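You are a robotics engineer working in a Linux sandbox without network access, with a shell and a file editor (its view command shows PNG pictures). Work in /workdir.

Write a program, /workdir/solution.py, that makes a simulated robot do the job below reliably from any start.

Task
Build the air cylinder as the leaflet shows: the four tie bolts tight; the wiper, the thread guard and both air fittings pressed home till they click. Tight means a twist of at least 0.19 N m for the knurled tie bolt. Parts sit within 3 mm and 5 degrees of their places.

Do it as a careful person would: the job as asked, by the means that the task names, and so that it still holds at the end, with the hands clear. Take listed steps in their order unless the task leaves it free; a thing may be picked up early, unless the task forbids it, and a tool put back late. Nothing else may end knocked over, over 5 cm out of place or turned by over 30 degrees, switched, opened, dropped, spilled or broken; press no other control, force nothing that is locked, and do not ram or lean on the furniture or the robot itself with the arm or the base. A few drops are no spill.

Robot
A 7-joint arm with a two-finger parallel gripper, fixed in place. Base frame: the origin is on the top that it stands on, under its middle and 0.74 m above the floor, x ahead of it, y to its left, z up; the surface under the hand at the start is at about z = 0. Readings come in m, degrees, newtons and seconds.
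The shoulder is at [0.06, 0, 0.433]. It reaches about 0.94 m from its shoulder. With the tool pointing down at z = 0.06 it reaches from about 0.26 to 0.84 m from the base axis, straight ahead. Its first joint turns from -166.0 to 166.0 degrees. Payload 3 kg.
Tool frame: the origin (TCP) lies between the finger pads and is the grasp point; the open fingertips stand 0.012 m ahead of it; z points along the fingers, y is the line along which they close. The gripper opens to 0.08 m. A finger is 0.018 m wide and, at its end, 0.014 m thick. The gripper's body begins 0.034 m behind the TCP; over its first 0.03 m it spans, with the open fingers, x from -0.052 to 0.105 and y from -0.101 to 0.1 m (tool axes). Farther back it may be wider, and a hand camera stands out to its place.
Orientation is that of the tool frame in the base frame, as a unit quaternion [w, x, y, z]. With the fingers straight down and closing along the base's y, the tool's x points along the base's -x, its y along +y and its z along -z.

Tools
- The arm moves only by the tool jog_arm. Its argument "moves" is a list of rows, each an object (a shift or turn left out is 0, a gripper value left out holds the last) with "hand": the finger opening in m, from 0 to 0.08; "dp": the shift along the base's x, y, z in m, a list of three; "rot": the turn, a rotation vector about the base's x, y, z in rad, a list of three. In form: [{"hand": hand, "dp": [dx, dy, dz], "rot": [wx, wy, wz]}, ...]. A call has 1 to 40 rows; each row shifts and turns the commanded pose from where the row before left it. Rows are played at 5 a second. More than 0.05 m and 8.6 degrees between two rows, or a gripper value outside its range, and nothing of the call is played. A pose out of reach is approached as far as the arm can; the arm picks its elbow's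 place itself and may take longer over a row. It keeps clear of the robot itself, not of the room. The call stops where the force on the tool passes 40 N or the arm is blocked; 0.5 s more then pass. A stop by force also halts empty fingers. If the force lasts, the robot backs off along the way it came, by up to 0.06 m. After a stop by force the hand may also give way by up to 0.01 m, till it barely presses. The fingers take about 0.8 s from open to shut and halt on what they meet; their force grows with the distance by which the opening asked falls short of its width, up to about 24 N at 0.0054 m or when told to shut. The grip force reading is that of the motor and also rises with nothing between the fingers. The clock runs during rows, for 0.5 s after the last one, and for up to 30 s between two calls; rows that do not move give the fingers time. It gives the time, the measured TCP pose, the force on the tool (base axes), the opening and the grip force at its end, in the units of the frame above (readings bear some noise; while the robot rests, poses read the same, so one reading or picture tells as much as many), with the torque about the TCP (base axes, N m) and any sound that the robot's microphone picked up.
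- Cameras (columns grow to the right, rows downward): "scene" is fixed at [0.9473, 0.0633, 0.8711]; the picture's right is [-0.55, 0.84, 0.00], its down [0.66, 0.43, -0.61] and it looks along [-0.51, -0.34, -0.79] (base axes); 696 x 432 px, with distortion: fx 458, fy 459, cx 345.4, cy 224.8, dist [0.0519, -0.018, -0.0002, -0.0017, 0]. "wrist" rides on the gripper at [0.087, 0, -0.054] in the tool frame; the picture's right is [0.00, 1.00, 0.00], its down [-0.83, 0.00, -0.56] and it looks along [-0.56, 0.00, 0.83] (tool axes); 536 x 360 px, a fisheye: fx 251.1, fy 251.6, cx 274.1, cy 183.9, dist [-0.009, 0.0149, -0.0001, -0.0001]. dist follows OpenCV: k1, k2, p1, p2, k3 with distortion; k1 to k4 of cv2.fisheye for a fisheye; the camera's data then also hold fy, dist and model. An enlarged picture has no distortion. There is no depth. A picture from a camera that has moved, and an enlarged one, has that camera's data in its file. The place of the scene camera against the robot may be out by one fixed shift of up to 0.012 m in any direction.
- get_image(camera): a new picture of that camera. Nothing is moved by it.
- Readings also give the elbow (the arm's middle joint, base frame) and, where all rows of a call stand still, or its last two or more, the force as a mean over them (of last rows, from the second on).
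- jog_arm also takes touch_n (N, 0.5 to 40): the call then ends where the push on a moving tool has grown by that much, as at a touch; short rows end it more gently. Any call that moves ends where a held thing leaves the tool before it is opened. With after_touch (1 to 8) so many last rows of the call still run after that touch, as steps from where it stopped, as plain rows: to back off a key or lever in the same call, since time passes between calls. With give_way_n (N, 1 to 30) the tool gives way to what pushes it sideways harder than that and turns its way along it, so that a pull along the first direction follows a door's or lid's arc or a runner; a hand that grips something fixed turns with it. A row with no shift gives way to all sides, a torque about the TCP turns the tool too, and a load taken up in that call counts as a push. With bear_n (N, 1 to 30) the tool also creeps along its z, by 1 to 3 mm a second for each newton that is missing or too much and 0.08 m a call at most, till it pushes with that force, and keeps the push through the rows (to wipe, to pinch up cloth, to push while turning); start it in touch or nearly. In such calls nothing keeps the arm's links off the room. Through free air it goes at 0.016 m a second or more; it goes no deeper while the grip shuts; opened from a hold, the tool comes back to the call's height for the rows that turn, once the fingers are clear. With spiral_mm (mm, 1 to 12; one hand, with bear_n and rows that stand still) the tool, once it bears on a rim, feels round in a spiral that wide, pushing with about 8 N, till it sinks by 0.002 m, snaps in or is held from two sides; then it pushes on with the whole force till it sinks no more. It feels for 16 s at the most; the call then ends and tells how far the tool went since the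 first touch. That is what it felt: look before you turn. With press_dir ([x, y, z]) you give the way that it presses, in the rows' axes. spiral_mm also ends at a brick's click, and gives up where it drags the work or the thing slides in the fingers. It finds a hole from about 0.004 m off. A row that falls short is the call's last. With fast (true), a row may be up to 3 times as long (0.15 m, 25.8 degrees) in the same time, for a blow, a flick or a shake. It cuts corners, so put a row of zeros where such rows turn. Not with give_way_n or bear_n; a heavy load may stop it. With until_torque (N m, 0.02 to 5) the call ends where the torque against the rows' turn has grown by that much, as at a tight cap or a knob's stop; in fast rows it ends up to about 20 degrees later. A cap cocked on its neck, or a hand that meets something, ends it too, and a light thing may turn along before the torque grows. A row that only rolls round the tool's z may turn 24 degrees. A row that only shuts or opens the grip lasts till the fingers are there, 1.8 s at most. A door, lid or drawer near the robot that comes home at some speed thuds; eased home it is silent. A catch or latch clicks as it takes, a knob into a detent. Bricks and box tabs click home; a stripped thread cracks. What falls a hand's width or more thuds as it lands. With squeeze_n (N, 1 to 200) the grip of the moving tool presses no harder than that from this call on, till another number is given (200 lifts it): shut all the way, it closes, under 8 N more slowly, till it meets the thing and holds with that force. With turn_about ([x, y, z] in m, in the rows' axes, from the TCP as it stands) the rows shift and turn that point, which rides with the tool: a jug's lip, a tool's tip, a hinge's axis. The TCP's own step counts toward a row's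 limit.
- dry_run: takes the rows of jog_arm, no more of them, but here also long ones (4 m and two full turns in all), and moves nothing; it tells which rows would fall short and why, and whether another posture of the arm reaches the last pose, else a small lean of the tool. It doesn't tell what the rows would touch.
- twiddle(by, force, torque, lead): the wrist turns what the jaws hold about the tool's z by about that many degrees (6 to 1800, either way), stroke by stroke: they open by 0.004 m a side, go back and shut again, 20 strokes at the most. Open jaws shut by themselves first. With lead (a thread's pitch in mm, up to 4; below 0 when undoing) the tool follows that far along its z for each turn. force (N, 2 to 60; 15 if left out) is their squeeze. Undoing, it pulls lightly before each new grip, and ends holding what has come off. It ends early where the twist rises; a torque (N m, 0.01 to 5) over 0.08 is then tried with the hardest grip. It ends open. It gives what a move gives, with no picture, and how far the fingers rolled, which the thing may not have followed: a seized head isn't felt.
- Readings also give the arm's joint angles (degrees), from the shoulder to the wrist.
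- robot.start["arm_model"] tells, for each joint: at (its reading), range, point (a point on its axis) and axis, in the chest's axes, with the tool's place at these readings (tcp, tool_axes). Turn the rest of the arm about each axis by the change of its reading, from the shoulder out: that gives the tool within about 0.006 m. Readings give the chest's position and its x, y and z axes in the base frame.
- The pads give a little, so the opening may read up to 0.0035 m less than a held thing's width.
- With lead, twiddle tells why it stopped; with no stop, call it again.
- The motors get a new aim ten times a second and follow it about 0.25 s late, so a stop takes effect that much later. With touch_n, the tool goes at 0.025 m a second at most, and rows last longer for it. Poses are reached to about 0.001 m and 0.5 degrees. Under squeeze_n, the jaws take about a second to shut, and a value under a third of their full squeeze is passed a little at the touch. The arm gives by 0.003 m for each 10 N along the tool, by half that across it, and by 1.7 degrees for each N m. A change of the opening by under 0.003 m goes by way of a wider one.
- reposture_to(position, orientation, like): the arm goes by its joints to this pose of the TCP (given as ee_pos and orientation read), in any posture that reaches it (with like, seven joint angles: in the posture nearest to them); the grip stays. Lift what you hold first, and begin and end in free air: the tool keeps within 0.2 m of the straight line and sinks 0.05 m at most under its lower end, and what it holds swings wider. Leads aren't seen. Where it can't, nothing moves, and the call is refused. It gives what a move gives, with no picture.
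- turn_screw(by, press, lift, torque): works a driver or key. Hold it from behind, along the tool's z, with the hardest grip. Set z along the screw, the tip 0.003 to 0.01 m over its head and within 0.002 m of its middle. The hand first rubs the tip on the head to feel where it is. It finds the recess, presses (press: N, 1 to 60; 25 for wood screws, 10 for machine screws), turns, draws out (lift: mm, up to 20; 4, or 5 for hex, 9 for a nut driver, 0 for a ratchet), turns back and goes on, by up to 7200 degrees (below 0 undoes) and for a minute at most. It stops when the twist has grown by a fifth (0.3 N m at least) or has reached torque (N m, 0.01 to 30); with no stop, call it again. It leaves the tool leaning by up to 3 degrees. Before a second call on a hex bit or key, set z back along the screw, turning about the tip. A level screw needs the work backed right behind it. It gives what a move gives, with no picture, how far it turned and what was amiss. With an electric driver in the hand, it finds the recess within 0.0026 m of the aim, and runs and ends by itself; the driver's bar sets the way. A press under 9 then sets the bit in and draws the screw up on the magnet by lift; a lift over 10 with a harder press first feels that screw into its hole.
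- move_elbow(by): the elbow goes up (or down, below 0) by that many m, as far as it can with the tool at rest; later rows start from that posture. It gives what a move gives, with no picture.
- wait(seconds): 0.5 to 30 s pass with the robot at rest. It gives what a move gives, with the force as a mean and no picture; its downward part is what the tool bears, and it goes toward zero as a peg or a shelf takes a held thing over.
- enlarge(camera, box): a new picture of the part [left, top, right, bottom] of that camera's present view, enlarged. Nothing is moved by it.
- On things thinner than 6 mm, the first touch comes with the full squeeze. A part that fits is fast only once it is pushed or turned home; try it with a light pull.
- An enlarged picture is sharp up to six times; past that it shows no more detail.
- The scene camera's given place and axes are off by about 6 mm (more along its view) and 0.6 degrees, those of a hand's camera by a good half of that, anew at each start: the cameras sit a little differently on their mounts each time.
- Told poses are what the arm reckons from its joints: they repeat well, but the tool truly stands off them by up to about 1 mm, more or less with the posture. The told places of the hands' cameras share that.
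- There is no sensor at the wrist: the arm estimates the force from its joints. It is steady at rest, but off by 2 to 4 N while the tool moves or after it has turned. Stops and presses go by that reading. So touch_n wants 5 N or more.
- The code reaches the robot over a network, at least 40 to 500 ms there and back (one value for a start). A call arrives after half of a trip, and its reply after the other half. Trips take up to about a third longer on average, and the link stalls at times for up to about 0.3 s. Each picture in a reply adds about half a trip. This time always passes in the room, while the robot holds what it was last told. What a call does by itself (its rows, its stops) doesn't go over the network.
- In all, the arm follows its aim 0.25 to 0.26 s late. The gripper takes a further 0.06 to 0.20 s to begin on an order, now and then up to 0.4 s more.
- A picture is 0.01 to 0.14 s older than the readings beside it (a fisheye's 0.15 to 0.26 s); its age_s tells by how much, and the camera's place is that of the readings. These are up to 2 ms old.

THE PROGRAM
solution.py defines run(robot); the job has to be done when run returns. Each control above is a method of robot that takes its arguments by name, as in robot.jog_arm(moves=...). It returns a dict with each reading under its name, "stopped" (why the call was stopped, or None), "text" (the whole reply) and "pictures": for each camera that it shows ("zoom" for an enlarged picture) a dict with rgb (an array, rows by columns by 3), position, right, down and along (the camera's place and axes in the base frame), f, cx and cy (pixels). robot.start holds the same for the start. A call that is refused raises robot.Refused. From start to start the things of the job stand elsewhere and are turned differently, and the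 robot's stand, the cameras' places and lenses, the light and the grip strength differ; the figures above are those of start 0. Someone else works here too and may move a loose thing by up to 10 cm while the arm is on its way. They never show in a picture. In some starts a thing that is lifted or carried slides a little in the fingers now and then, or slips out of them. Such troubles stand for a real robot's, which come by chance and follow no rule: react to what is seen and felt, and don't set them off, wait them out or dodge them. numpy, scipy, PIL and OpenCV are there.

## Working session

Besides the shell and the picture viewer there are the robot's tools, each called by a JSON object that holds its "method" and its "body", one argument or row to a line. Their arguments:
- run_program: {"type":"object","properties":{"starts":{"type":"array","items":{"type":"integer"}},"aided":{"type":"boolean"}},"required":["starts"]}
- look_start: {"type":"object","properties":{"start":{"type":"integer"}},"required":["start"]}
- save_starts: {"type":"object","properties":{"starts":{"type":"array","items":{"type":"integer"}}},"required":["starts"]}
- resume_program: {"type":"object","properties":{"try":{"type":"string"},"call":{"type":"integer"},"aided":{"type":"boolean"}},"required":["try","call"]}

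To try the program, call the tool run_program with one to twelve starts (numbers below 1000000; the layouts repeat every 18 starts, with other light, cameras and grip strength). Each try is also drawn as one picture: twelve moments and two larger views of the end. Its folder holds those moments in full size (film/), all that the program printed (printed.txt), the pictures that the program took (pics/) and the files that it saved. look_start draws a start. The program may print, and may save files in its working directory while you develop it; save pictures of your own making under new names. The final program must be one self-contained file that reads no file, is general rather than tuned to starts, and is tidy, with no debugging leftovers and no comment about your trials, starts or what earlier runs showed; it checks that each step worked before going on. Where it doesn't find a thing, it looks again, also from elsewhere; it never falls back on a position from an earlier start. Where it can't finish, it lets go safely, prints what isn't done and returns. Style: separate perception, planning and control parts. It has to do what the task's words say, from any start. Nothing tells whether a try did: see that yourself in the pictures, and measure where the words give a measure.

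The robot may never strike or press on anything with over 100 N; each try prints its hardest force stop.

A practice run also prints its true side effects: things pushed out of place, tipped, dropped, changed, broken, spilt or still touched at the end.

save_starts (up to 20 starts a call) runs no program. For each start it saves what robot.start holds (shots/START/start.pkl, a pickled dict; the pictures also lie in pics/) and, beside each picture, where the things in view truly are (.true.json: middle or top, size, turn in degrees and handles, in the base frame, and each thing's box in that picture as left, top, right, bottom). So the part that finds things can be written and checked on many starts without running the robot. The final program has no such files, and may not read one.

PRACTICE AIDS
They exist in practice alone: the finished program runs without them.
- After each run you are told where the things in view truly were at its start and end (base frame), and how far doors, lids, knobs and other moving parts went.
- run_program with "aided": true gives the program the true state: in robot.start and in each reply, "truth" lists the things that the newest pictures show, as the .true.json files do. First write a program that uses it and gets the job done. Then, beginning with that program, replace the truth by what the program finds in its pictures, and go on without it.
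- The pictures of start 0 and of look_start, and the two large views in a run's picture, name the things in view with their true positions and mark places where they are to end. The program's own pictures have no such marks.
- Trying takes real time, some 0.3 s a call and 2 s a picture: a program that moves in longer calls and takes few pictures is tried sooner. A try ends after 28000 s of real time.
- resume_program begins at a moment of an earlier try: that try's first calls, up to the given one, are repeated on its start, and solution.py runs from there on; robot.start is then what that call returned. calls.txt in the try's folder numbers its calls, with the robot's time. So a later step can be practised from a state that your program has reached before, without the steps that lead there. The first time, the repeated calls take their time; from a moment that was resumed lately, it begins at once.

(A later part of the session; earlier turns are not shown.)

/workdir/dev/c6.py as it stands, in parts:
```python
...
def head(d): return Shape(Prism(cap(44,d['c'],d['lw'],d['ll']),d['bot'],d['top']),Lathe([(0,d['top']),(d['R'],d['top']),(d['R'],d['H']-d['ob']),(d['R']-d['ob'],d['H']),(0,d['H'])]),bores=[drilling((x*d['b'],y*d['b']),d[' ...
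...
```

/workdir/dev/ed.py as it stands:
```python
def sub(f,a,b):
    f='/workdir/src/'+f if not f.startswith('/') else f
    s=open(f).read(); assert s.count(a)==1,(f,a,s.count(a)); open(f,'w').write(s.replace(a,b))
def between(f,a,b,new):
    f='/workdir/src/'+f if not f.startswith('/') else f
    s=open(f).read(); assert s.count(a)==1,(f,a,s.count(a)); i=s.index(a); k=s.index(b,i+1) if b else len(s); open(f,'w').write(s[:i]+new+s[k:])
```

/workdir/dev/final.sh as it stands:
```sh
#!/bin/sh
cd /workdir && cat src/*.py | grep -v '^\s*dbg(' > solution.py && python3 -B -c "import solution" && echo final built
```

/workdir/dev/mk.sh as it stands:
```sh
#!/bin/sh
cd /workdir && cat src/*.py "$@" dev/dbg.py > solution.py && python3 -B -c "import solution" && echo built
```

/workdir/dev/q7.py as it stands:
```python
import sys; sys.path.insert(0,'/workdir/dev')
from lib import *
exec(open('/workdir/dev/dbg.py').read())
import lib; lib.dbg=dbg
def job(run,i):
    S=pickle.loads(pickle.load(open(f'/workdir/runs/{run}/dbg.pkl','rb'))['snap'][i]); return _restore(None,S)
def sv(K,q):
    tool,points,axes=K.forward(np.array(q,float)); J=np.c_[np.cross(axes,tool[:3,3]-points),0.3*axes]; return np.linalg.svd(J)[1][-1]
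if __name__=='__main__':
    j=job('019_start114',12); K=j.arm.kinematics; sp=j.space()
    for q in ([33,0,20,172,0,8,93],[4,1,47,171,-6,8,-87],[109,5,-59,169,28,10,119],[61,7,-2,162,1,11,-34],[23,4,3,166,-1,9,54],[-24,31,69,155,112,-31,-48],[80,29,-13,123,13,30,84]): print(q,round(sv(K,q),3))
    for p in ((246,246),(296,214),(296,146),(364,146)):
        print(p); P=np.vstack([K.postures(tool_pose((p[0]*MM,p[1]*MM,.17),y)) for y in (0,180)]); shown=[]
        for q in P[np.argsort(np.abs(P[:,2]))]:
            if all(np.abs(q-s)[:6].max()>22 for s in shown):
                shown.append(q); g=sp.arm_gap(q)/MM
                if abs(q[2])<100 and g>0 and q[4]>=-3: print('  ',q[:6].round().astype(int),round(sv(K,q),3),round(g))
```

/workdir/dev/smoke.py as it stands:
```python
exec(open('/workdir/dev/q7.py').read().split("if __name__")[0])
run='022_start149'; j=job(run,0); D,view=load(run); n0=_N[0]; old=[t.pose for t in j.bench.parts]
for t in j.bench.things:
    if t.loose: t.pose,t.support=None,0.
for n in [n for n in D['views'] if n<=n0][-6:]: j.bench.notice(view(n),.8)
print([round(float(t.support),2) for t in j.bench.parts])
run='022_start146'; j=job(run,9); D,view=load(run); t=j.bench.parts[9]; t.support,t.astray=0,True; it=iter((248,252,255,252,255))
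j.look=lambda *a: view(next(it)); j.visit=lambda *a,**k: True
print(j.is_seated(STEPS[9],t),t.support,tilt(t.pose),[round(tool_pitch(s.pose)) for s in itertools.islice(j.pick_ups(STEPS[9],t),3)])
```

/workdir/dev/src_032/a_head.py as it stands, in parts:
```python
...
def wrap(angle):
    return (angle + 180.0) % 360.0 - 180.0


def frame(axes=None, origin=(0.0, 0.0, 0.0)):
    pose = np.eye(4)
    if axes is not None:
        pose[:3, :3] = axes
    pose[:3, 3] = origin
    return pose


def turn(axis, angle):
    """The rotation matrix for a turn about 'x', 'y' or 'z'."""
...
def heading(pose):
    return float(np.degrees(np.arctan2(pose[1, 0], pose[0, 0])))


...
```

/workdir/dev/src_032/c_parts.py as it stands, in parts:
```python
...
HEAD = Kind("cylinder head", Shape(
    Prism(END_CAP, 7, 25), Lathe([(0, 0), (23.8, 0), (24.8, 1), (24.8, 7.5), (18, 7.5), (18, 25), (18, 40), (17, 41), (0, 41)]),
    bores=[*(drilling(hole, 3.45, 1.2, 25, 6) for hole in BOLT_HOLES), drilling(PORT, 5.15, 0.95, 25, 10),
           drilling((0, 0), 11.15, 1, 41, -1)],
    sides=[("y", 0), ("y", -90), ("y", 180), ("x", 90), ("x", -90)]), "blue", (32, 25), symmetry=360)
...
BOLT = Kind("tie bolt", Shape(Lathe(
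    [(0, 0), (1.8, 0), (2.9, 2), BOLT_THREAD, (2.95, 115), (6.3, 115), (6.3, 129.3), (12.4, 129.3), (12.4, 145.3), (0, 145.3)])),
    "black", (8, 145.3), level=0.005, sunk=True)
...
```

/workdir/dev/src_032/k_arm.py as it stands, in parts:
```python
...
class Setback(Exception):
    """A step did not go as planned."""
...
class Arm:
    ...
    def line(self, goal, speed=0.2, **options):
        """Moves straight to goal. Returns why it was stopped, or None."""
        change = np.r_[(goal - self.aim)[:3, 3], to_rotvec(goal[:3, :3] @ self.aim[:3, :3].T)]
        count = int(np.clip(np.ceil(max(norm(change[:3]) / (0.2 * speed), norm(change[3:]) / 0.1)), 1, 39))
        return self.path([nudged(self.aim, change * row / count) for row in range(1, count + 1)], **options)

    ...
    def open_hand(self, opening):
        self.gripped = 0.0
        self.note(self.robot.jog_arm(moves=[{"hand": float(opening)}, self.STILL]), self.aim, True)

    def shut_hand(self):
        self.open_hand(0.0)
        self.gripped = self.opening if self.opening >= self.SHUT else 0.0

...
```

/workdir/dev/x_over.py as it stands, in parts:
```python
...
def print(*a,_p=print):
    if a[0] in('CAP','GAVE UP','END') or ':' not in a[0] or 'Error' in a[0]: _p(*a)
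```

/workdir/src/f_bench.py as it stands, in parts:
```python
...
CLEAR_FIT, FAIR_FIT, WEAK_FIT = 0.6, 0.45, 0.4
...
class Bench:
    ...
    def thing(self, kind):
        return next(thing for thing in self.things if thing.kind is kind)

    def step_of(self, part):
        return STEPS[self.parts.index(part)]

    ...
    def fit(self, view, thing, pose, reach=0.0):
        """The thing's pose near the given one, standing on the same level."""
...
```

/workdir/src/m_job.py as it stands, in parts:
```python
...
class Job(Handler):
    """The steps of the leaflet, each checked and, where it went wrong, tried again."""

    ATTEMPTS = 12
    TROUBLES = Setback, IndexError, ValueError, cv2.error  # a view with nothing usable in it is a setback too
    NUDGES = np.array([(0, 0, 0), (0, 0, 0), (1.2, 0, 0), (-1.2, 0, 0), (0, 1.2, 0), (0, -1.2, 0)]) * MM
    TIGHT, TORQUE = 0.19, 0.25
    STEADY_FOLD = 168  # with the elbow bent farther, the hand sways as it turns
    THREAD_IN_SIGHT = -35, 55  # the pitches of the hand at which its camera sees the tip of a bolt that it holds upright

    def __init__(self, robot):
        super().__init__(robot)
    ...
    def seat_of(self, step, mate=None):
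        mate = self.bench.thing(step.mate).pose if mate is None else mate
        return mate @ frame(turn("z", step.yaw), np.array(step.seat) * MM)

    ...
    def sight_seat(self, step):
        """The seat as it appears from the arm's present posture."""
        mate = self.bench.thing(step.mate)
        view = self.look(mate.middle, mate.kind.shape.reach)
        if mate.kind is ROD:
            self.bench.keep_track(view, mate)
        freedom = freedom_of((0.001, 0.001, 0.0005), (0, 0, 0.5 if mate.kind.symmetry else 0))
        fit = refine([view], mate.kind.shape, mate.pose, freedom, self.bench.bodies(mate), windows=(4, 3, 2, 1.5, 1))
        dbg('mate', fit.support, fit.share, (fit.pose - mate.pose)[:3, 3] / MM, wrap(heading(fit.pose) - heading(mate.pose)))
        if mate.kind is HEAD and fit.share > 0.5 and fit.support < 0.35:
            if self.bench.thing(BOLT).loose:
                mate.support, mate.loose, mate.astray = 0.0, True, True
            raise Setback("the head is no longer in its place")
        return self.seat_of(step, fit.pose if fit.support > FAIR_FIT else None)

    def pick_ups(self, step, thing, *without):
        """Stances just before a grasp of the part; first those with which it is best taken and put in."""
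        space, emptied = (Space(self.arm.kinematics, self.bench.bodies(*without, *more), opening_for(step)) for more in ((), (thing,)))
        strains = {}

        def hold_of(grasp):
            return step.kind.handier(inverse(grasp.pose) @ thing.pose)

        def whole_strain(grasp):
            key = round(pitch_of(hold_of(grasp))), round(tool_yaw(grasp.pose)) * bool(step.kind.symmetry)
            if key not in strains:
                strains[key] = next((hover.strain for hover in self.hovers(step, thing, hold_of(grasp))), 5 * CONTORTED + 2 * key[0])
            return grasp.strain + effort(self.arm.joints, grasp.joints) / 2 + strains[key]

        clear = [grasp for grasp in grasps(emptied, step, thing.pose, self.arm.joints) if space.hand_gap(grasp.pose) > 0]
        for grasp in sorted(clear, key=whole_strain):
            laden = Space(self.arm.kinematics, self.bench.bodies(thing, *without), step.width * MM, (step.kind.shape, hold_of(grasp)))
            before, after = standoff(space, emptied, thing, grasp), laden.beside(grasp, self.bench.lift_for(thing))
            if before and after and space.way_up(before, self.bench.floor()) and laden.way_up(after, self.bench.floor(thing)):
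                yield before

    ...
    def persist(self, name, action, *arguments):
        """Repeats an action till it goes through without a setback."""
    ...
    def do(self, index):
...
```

```bash
cd /workdir/dev; cat > e1.py <<'E'
from ed import *
between('m_job.py','        if mate.kind is HEAD and fit.share > 0.5 and fit.support < 0.35:','    def pick_ups(','''        if mate.kind is HEAD and fit.share > 0.35:
            self.check_head(mate, fit)
        return self.seat_of(step, fit.pose if fit.support > FAIR_FIT else None)

    def check_head(self, head, fit):
        """Till a bolt is in, the head may get turned so that its holes miss the base's; it is then put on anew."""
        seat, is_there = self.seat_of(self.bench.step_of(head)), fit.support > 0.35
        if self.bench.thing(BOLT).loose and not (is_there and abs(wrap(heading(fit.pose) - heading(seat))) < 2.2):
            head.support, head.loose, head.astray = 0.0, True, True
        if head.loose or not is_there:
            raise Setback("the head is no longer in its place")

''')
sub('m_job.py','ATTEMPTS = 12','ATTEMPTS = 16')
E
python3 e1.py; cd ..; python3 - <<'E'
import glob,numpy as np
Y=[];Z=[]
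for f in sorted(glob.glob('/workdir/runs/0[23]*/log.txt')):
    step=None; h=0
    for l in open(f):
        if '=====' in l: step=l.split('=====')[1].strip()
        try:
            if l.startswith('    seated') and step=='cylinder head 7': h=float(l.split()[-1]); Z.append(abs(h))
            if l.startswith('    mate') and step=='tie bolt 8': Y.append((round(abs(float(l.split()[-1])+h),2),f.split('/')[-2]))
        except ValueError: pass
print(len(Y),sorted(Y)[-8:],np.sort(Z)[-8:].round(2))
E
cat dev/x_bolt.py dev/x_drop.py
```

```text
71 [(0.58, '020_start134'), (0.74, '031_start224'), (0.81, '027_start182'), (1.11, '022_start146'), (1.15, '030_start226'), (1.37, '030_start214'), (1.68, '030_start226'), (1.73, '030_start214')] [ 18.9   81.01  89.67  89.74 100.39 106.31 122.36 177.91]
def _run(robot):
    j=_restore(robot,_S); arm=j.arm; _MISC['M']=1
    def roll(angle,step=23,**o):
        n=int(np.ceil(abs(angle)/step)); q=arm.joints[6]
        st=arm.path([arm.aim@frame(turn('z',angle*(i+1)/n)) for i in range(n)],**o); return st,arm.joints[6]-q
    def goto(i):
        step,bolt=STEPS[i],j.bench.parts[i]
        arm.open_hand(.034); space,beside=j.space(),j.space(bolt)
        j.go_to(space,filter(None,(standoff(space,beside,bolt,s) for s in grasps(beside,step,bolt.pose,arm.joints))))
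        j.height_over_seat(step,bolt)
        arm.move(grasp_pose(step,bolt.pose,tool_yaw(arm.aim),0),touch_n=8)
    def stroke(angle,step,torque):
        g=arm.aim
        if arm.joints[6]+angle>112: roll(112-angle-arm.joints[6])
        arm.shut_hand(); st,a=roll(angle,step,until_torque=torque); dbg('stroke',a,st)
        if st: arm.at_rest=False; arm.rest()
        arm.open_hand(.033); arm.move(tool_pose(g[:3,3]-UP*a/360*MM,tool_yaw(arm.aim))); return st,a
    def out(i): j.rise(); j.height_over_seat(STEPS[i],j.bench.parts[i])
    for i in (8,9):
        goto(i)
        for k in range(5): stroke(310,23,.15)
        out(i)
    for i in (8,9,10,11):
        goto(i)
        for k in range(9):
            if stroke(310,23,.1)[0]: break
        out(i)
    for rnd,tq in enumerate((.25,.25,.6)):
      for i in (8,9,10,11)[:4 if rnd<2 else 1]:
        goto(i)
        for k in range(2): stroke(150,4,tq)
        out(i)
def _run(robot):
    start,last,drops=_PLAN[min(_PLAN,key=lambda k:norm(np.subtract(k,robot.start['pictures']['scene']['position'])))]
    rng=np.random.default_rng(start); j=Job(robot)
    if not drops: return j.run()
    Job.tighten=lambda j:None; Job.ATTEMPTS=7; grip=Job.grip
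    def g(j,step,thing,grasp):
        grip(j,step,thing,grasp); mode=drops.pop(j.bench.parts.index(thing),None); a=j.arm
        if not mode: return
        if mode=='C': rows=[{'hand':a.opening+.006},{},{},{'hand':0.}]
        elif mode=='T':
            j.follow(j.space().way_up(a.stance,.10))
            ax=a.aim[:3,1]*(1 if tool_pitch(a.aim)>-25 else -1)*(1 if rng.uniform()<.5 or tool_pitch(a.aim)<-25 else -1)
            a.line(nudged(raised(a.aim,.02),np.r_[0,0,0,ax*.5]),touch_n=15)
            r=(ax*.14).tolist(); rows=[{'rot':r},{'rot':r,'hand':min(a.opening+.02,.08)},{'rot':r},{},{},{'hand':0.}]
        else:
            way=j.space().way_up(a.stance,j.bench.floor(thing)); d=unit((way[1].pose-way[0].pose)[:3,3]); L=norm((way[1].pose-way[0].pose)[:3,3])
            if mode=='A': a.move(shifted(a.aim,d*rng.uniform(0,max(L-.06,.001))))
            else: j.follow(way); d=turn('z',a.kinematics.bearing(a.aim[:3,3])+90*np.sign(wrap(a.kinematics.bearing(j.bench.base.middle)-a.kinematics.bearing(a.aim[:3,3]))))[:,0]*1.4
            dp=(d*.02).tolist(); rows=[{'dp':dp,'hand':a.opening+.008},{'dp':dp},{'dp':dp},{},{'hand':0.}]
        dbg('DROP',mode)
        robot.jog_arm(moves=[{'rot':[0.,0.,0.],**r} for r in rows]); a.note(robot.jog_arm(moves=[{'hand':0.},a.STILL]))
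    Job.grip=g
    j.persist("looking round",j.prepare)
    for i in range(last+1):
        try: j.do(i)
        except Setback:
            dbg('GAVE UP',i); print('GAVE UP',i)
            if i in (0,2,6,7) or j.arm.reply['clock']>1500: return
            if j.held: j.let_go()
```

```bash
cd /workdir; cat > dev/x_turn.py <<'E'
def run(robot):
    j=Job(robot); a=j.arm
    j.persist("looking round",j.prepare)
    for i in range(12):
        j.do(i)
        if i==7:
            angle=(3.5,-6,12)[int(abs(robot.start['pictures']['scene']['position'][0])*1e4)%3]; print('turning the head by',angle)
            a.shut_hand(); a.line(a.aim@frame(turn('z',angle))); a.open_hand(a.opening+.008)
    print('bolts are in')
E
sh dev/mk.sh dev/x_turn.py; python3 dev/smoke.py | tail -2
```

```text
built
[0.88, 0.84, 0.76, 0.88, 0.82, 0.88, 0.73, 0.8, 0.71, 0.87, 0.79, 0.75, 0.81, 0.8, 0.9, 0.86, 0.82]
False 0.5660349176745822 1.347488283576034 [0, 0, 0]
```

{"method": "run_program", "body": {
  "starts": [230,239,240,241],
  "aided": true
}}

```text
start 230: the program ran to its end; ended at 688 s after 354 calls; force stops 0; side effects: none; picture: runs/035_start230/film.png
truly, at the start (base frame, m): barrel seal middle [0.247, 0.516, 0.012], turned -80.0 degrees; yellow end stop middle [0.504, 0.328, 0.007], turned -57.0 degrees; cylinder barrel middle [0.287, 0.678, 0.045], turned -84.0 degrees; piston rod middle [0.413, 0.501, 0.075], turned -12.0 degrees; sensor ring middle [0.421, 0.595, 0.005], turned 153.0 degrees; stroke spacer middle [0.489, 0.465, 0.009], turned -163.0 degrees; bumper ring middle [0.261, 0.416, 0.005], turned -17.0 degrees; cylinder head middle [0.151, 0.343, 0.021], turned 101.0 degrees; bronze rod bush middle [0.2, -0.083, 0.014],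 turned 155.0 degrees; knurled tie bolt middle [0.389, 0.02, 0.077], turned -89.0 degrees; knurled tie bolt middle [0.389, -0.043, 0.077], turned -89.0 degrees; knurled tie bolt middle [0.391, -0.101, 0.077], turned -89.0 degrees; knurled tie bolt middle [0.391, -0.163, 0.077], turned -89.0 degrees; rod wiper middle [0.315, 0.102, 0.009], turned 138.0 degrees; red thread guard middle [0.173, 0.632, 0.01], turned -90.0 degrees; green air fitting middle [0.33, -0.012, 0.045], turned -89.0 degrees
truly, at the end (base frame, m): barrel seal middle [0.33, 0.28, 0.029], turned -100.0 degrees; cylinder barrel middle [0.33, 0.28, 0.077], turned -64.0 degrees; piston rod middle [0.329, 0.28, 0.111], turned -22.0 degrees; cylinder head middle [0.33, 0.263, 0.135], turned -90.0 degrees; bronze rod bush middle [0.2, -0.083, 0.014], turned 155.0 degrees; knurled tie bolt middle [0.364, 0.246, 0.103], turned -60.0 degrees; knurled tie bolt middle [0.364, 0.314, 0.103], turned -41.0 degrees; knurled tie bolt middle [0.296, 0.246, 0.103], turned 42.0 degrees; knurled tie bolt middle [0.296, 0.314, 0.103], turned -76.0 degrees; rod wiper middle [0.315, 0.102, 0.009], turned 138.0 degrees; red thread guard middle [0.173, 0.632, 0.01], turned -90.0 degrees; green air fitting middle [0.33, -0.012, 0.045], turned -89.0 degrees; yellow air fitting middle [0.331, -0.132, 0.045], turned -89.0 degrees; seal rest middle [0.248, 0.515, 0.005], turned -80.0 degrees; air cylinder leaflet middle [0.658, 0.314, 0.133], turned -89.0 degrees; bolt stand middle [0.36, -0.072, 0.02], turned -89.0 degrees
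turning the head by -6
tie bolt: the head is no longer in its place
bolts are in

start 239: the program ran to its end; ended at 904 s after 428 calls; force stops 0; side effects: none; picture: runs/035_start239/film.png
truly, at the start (base frame, m): barrel seal middle [0.601, 0.151, 0.012], turned -112.0 degrees; yellow end stop middle [0.297, -0.102, 0.007], turned -81.0 degrees; cylinder barrel middle [0.34, 0.183, 0.045], turned 166.0 degrees; piston rod middle [0.717, 0.118, 0.075], turned 25.0 degrees; sensor ring middle [0.495, -0.146, 0.005], turned -10.0 degrees; stroke spacer middle [0.321, 0.047, 0.009], turned -172.0 degrees; bumper ring middle [0.736, 0.228, 0.005], turned 10.0 degrees; cylinder head middle [0.197, -0.056, 0.021], turned -138.0 degrees; bronze rod bush middle [0.152, -0.248, 0.014], turned 111.0 degrees; knurled tie bolt middle [0.392, -0.308, 0.077], turned -151.0 degrees; knurled tie bolt middle [0.337, -0.338, 0.077], turned -151.0 degrees; knurled tie bolt middle [0.287, -0.367, 0.077], turned -151.0 degrees; knurled tie bolt middle [0.232, -0.396, 0.077], turned -151.0 degrees; rod wiper middle [0.311, -0.534, 0.009], turned -144.0 degrees; red thread guard middle [0.609, -0.077, 0.01], turned 93.0 degrees; green air fitting middle [0.335, -0.271, 0.045], turned -151.0 degrees
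truly, at the end (base frame, m): cylinder barrel middle [0.431, -0.035, 0.077], turned 106.0 degrees; piston rod middle [0.431, -0.035, 0.111], turned 15.0 degrees; cylinder head middle [0.418, -0.048, 0.135], turned -135.0 degrees; bronze rod bush middle [0.152, -0.248, 0.014], turned 111.0 degrees; knurled tie bolt middle [0.431, -0.083, 0.103], turned -75.0 degrees; knurled tie bolt middle [0.383, -0.035, 0.103], turned -44.0 degrees; knurled tie bolt middle [0.479, -0.035, 0.103], turned -102.0 degrees; knurled tie bolt middle [0.431, 0.013, 0.103], turned -110.0 degrees; rod wiper middle [0.311, -0.534, 0.009], turned -144.0 degrees; red thread guard middle [0.609, -0.077, 0.01], turned 93.0 degrees; green air fitting middle [0.335, -0.271, 0.045], turned -151.0 degrees; yellow air fitting middle [0.231, -0.329, 0.045], turned -151.0 degrees; seal rest middle [0.601, 0.151, 0.005], turned -112.0 degrees; air cylinder leaflet middle [0.719, -0.199, 0.133], turned -138.0 degrees; bolt stand middle [0.298, -0.326, 0.02], turned -151.0 degrees
cylinder head: it slipped out of the fingers
turning the head by 12
tie bolt: it slipped out of the fingers
tie bolt: the head is no longer in its place
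tie bolt: it slipped out of the fingers
bolts are in

start 240: the program ran to its end; ended at 695 s after 363 calls; force stops 0; side effects: none; picture: runs/035_start240/film.png
truly, at the start (base frame, m): barrel seal middle [0.314, 0.359, 0.012], turned -72.0 degrees; yellow end stop middle [0.228, 0.501, 0.007], turned -32.0 degrees; cylinder barrel middle [0.469, 0.136, 0.045], turned -87.0 degrees; piston rod middle [0.556, 0.49, 0.075], turned -137.0 degrees; sensor ring middle [0.307, 0.64, 0.005], turned 19.0 degrees; stroke spacer middle [0.159, 0.339, 0.009], turned -67.0 degrees; bumper ring middle [0.428, 0.385, 0.005], turned -134.0 degrees; cylinder head middle [0.312, -0.027, 0.021], turned -166.0 degrees; bronze rod bush middle [0.209, -0.161, 0.014], turned 112.0 degrees; knurled tie bolt middle [0.483, -0.044, 0.077], turned -84.0 degrees; knurled tie bolt middle [0.489, -0.107, 0.077], turned -84.0 degrees; knurled tie bolt middle [0.496, -0.164, 0.077], turned -84.0 degrees; knurled tie bolt middle [0.502, -0.226, 0.077], turned -84.0 degrees; rod wiper middle [0.305, -0.216, 0.009], turned 128.0 degrees; red thread guard middle [0.21, 0.427, 0.01], turned -113.0 degrees; green air fitting middle [0.427, -0.082, 0.045], turned -84.0 degrees
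truly, at the end (base frame, m): cylinder barrel middle [0.33, 0.18, 0.077], turned -57.0 degrees; piston rod middle [0.33, 0.18, 0.111], turned 23.0 degrees; cylinder head middle [0.33, 0.162, 0.135], turned -90.0 degrees; bronze rod bush middle [0.209, -0.161, 0.014], turned 112.0 degrees; knurled tie bolt middle [0.364, 0.146, 0.103], turned 119.0 degrees; knurled tie bolt middle [0.296, 0.214, 0.103], turned -104.0 degrees; knurled tie bolt middle [0.296, 0.146, 0.103], turned 1.0 degrees; knurled tie bolt middle [0.364, 0.214, 0.103], turned -19.0 degrees; rod wiper middle [0.305, -0.216, 0.009], turned 128.0 degrees; red thread guard middle [0.21, 0.427, 0.01], turned -113.0 degrees; green air fitting middle [0.427, -0.082, 0.045], turned -84.0 degrees; yellow air fitting middle [0.44, -0.201, 0.045], turned -84.0 degrees; seal rest middle [0.313, 0.359, 0.005], turned -72.0 degrees; air cylinder leaflet middle [0.659, 0.102, 0.133], turned -88.0 degrees; bolt stand middle [0.463, -0.138, 0.02], turned -84.0 degrees
turning the head by 3.5
tie bolt: the head is no longer in its place
bolts are in

start 241: the program ran to its end; ended at 678 s after 356 calls; force stops 0; side effects: none; picture: runs/035_start241/film.png
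truly, at the start (base frame, m): barrel seal middle [0.327, 0.442, 0.012], turned -97.0 degrees; yellow end stop middle [0.412, 0.429, 0.007], turned -56.0 degrees; cylinder barrel middle [0.328, 0.674, 0.045], turned -12.0 degrees; piston rod middle [0.413, 0.661, 0.075], turned -45.0 degrees; sensor ring middle [0.185, 0.317, 0.005], turned -3.0 degrees; stroke spacer middle [0.48, 0.528, 0.009], turned 113.0 degrees; bumper ring middle [0.485, 0.449, 0.005], turned 120.0 degrees; cylinder head middle [0.22, 0.085, 0.021], turned -143.0 degrees; bronze rod bush middle [0.182, 0.242, 0.014], turned -16.0 degrees; knurled tie bolt middle [0.48, 0.134, 0.077], turned -80.0 degrees; knurled tie bolt middle [0.49, 0.072, 0.077], turned -80.0 degrees; knurled tie bolt middle [0.501, 0.015, 0.077], turned -80.0 degrees; knurled tie bolt middle [0.511, -0.047, 0.077], turned -80.0 degrees; rod wiper middle [0.323, -0.106, 0.009], turned 48.0 degrees; red thread guard middle [0.431, 0.537, 0.01], turned -55.0 degrees; green air fitting middle [0.426, 0.093, 0.045], turned -80.0 degrees
truly, at the end (base frame, m): cylinder barrel middle [0.33, 0.28, 0.077], turned -102.0 degrees; piston rod middle [0.33, 0.28, 0.111], turned -65.0 degrees; cylinder head middle [0.33, 0.262, 0.135], turned -90.0 degrees; bronze rod bush middle [0.182, 0.242, 0.014], turned -16.0 degrees; knurled tie bolt middle [0.296, 0.314, 0.103], turned -88.0 degrees; knurled tie bolt middle [0.364, 0.246, 0.103], turned 135.0 degrees; knurled tie bolt middle [0.296, 0.246, 0.103], turned -3.0 degrees; knurled tie bolt middle [0.364, 0.314, 0.103], turned -14.0 degrees; rod wiper middle [0.323, -0.106, 0.009], turned 48.0 degrees; red thread guard middle [0.431, 0.537, 0.01], turned -55.0 degrees;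 green air fitting middle [0.426, 0.093, 0.045], turned -80.0 degrees; yellow air fitting middle [0.447, -0.026, 0.045], turned -80.0 degrees; seal rest middle [0.327, 0.442, 0.005], turned -97.0 degrees; air cylinder leaflet middle [0.659, 0.267, 0.133], turned -89.0 degrees; bolt stand middle [0.466, 0.039, 0.02], turned -80.0 degrees
turning the head by 12
tie bolt: the head is no longer in its place
bolts are in
```

```bash
cd /workdir; sh dev/final.sh; python3 dev/smoke.py | tail -1; cp solution.py dev/final_036.py; mkdir -p dev/src_036; cp src/*.py dev/src_036/; diff dev/final_032.py solution.py; grep -n "dbg\|open(\|pickle\|truth" solution.py
```

```text
final built
False 0.5660349176745822 1.347488283576034 [0, 0, 0]
982c982,983
<     the dark shank gives way to the bright thread. Returns the corrected pose, or None."""
---
>     the dark shank gives way to the bright thread; the larger the lean, the clearer that step has to be.
>     Returns the corrected pose, or None."""
986c987,988
<     poses = [nudged(pose, np.r_[0, 0, 0, angle * across], knob) for angle in np.radians(np.arange(-15, 20, 0.05))]
---
>     angles = np.arange(-15, 20, 0.05)
>     poses = [nudged(pose, np.r_[0, 0, 0, angle * across], knob) for angle in np.radians(angles)]
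988,989c990,991
<     rise = 12 * ndimage.gaussian_filter1d(np.log(red + 10), 4, order=1)
<     steps = np.flatnonzero((rise > 0.14) & (rise == ndimage.maximum_filter1d(rise, 41)))
---
>     rise = 18 * ndimage.gaussian_filter1d(np.log(red + 100), 6, order=1)
>     steps = np.flatnonzero((rise > 0.05 + 0.002 * np.abs(angles)) & (rise == ndimage.maximum_filter1d(rise, 41)))
1855c1857
<     ATTEMPTS = 12
---
>     ATTEMPTS = 16
1896,1899c1898,1899
<         if mate.kind is HEAD and fit.share > 0.5 and fit.support < 0.35:
<             if self.bench.thing(BOLT).loose:
<                 mate.support, mate.loose, mate.astray = 0.0, True, True
<             raise Setback("the head is no longer in its place")
---
>         if mate.kind is HEAD and fit.share > 0.35:
>             self.check_head(mate, fit)
1901a1902,1909
>     def check_head(self, head, fit):
>         """Till a bolt is in, the head may get turned so that its holes miss the base's; it is then put on anew."""
>         seat, is_there = self.seat_of(self.bench.step_of(head)), fit.support > 0.35
>         if self.bench.thing(BOLT).loose and not (is_there and abs(wrap(heading(fit.pose) - heading(seat))) < 2.2):
>             head.support, head.loose, head.astray = 0.0, True, True
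>         if head.loose or not is_there:
>             raise Setback("the head is no longer in its place")
> 
1948c1956,1957
<         """Lowers the held part into its place; where it catches, lifts it and aims anew, unless it is stuck fast."""
---
>         """Lowers the held part into its place. Aims anew after the hand had to be turned far to right the part,
>         and after lifting a part that has caught, unless it is stuck fast."""
1955a1965
>             righted = angle_between(arm.aim, goal) > 5
1956a1967,1968
>             if righted:
>                 continue
2000c2012
<         """Looks from where the hand is and, in doubt, from more sides."""
---
>         """Looks from where the hand is, if that is close by, and in doubt from more sides."""
2002c2014,2015
<         self.inspect(step, thing)
---
>         if thing.is_over(self.arm.pose):
>             self.inspect(step, thing)
```

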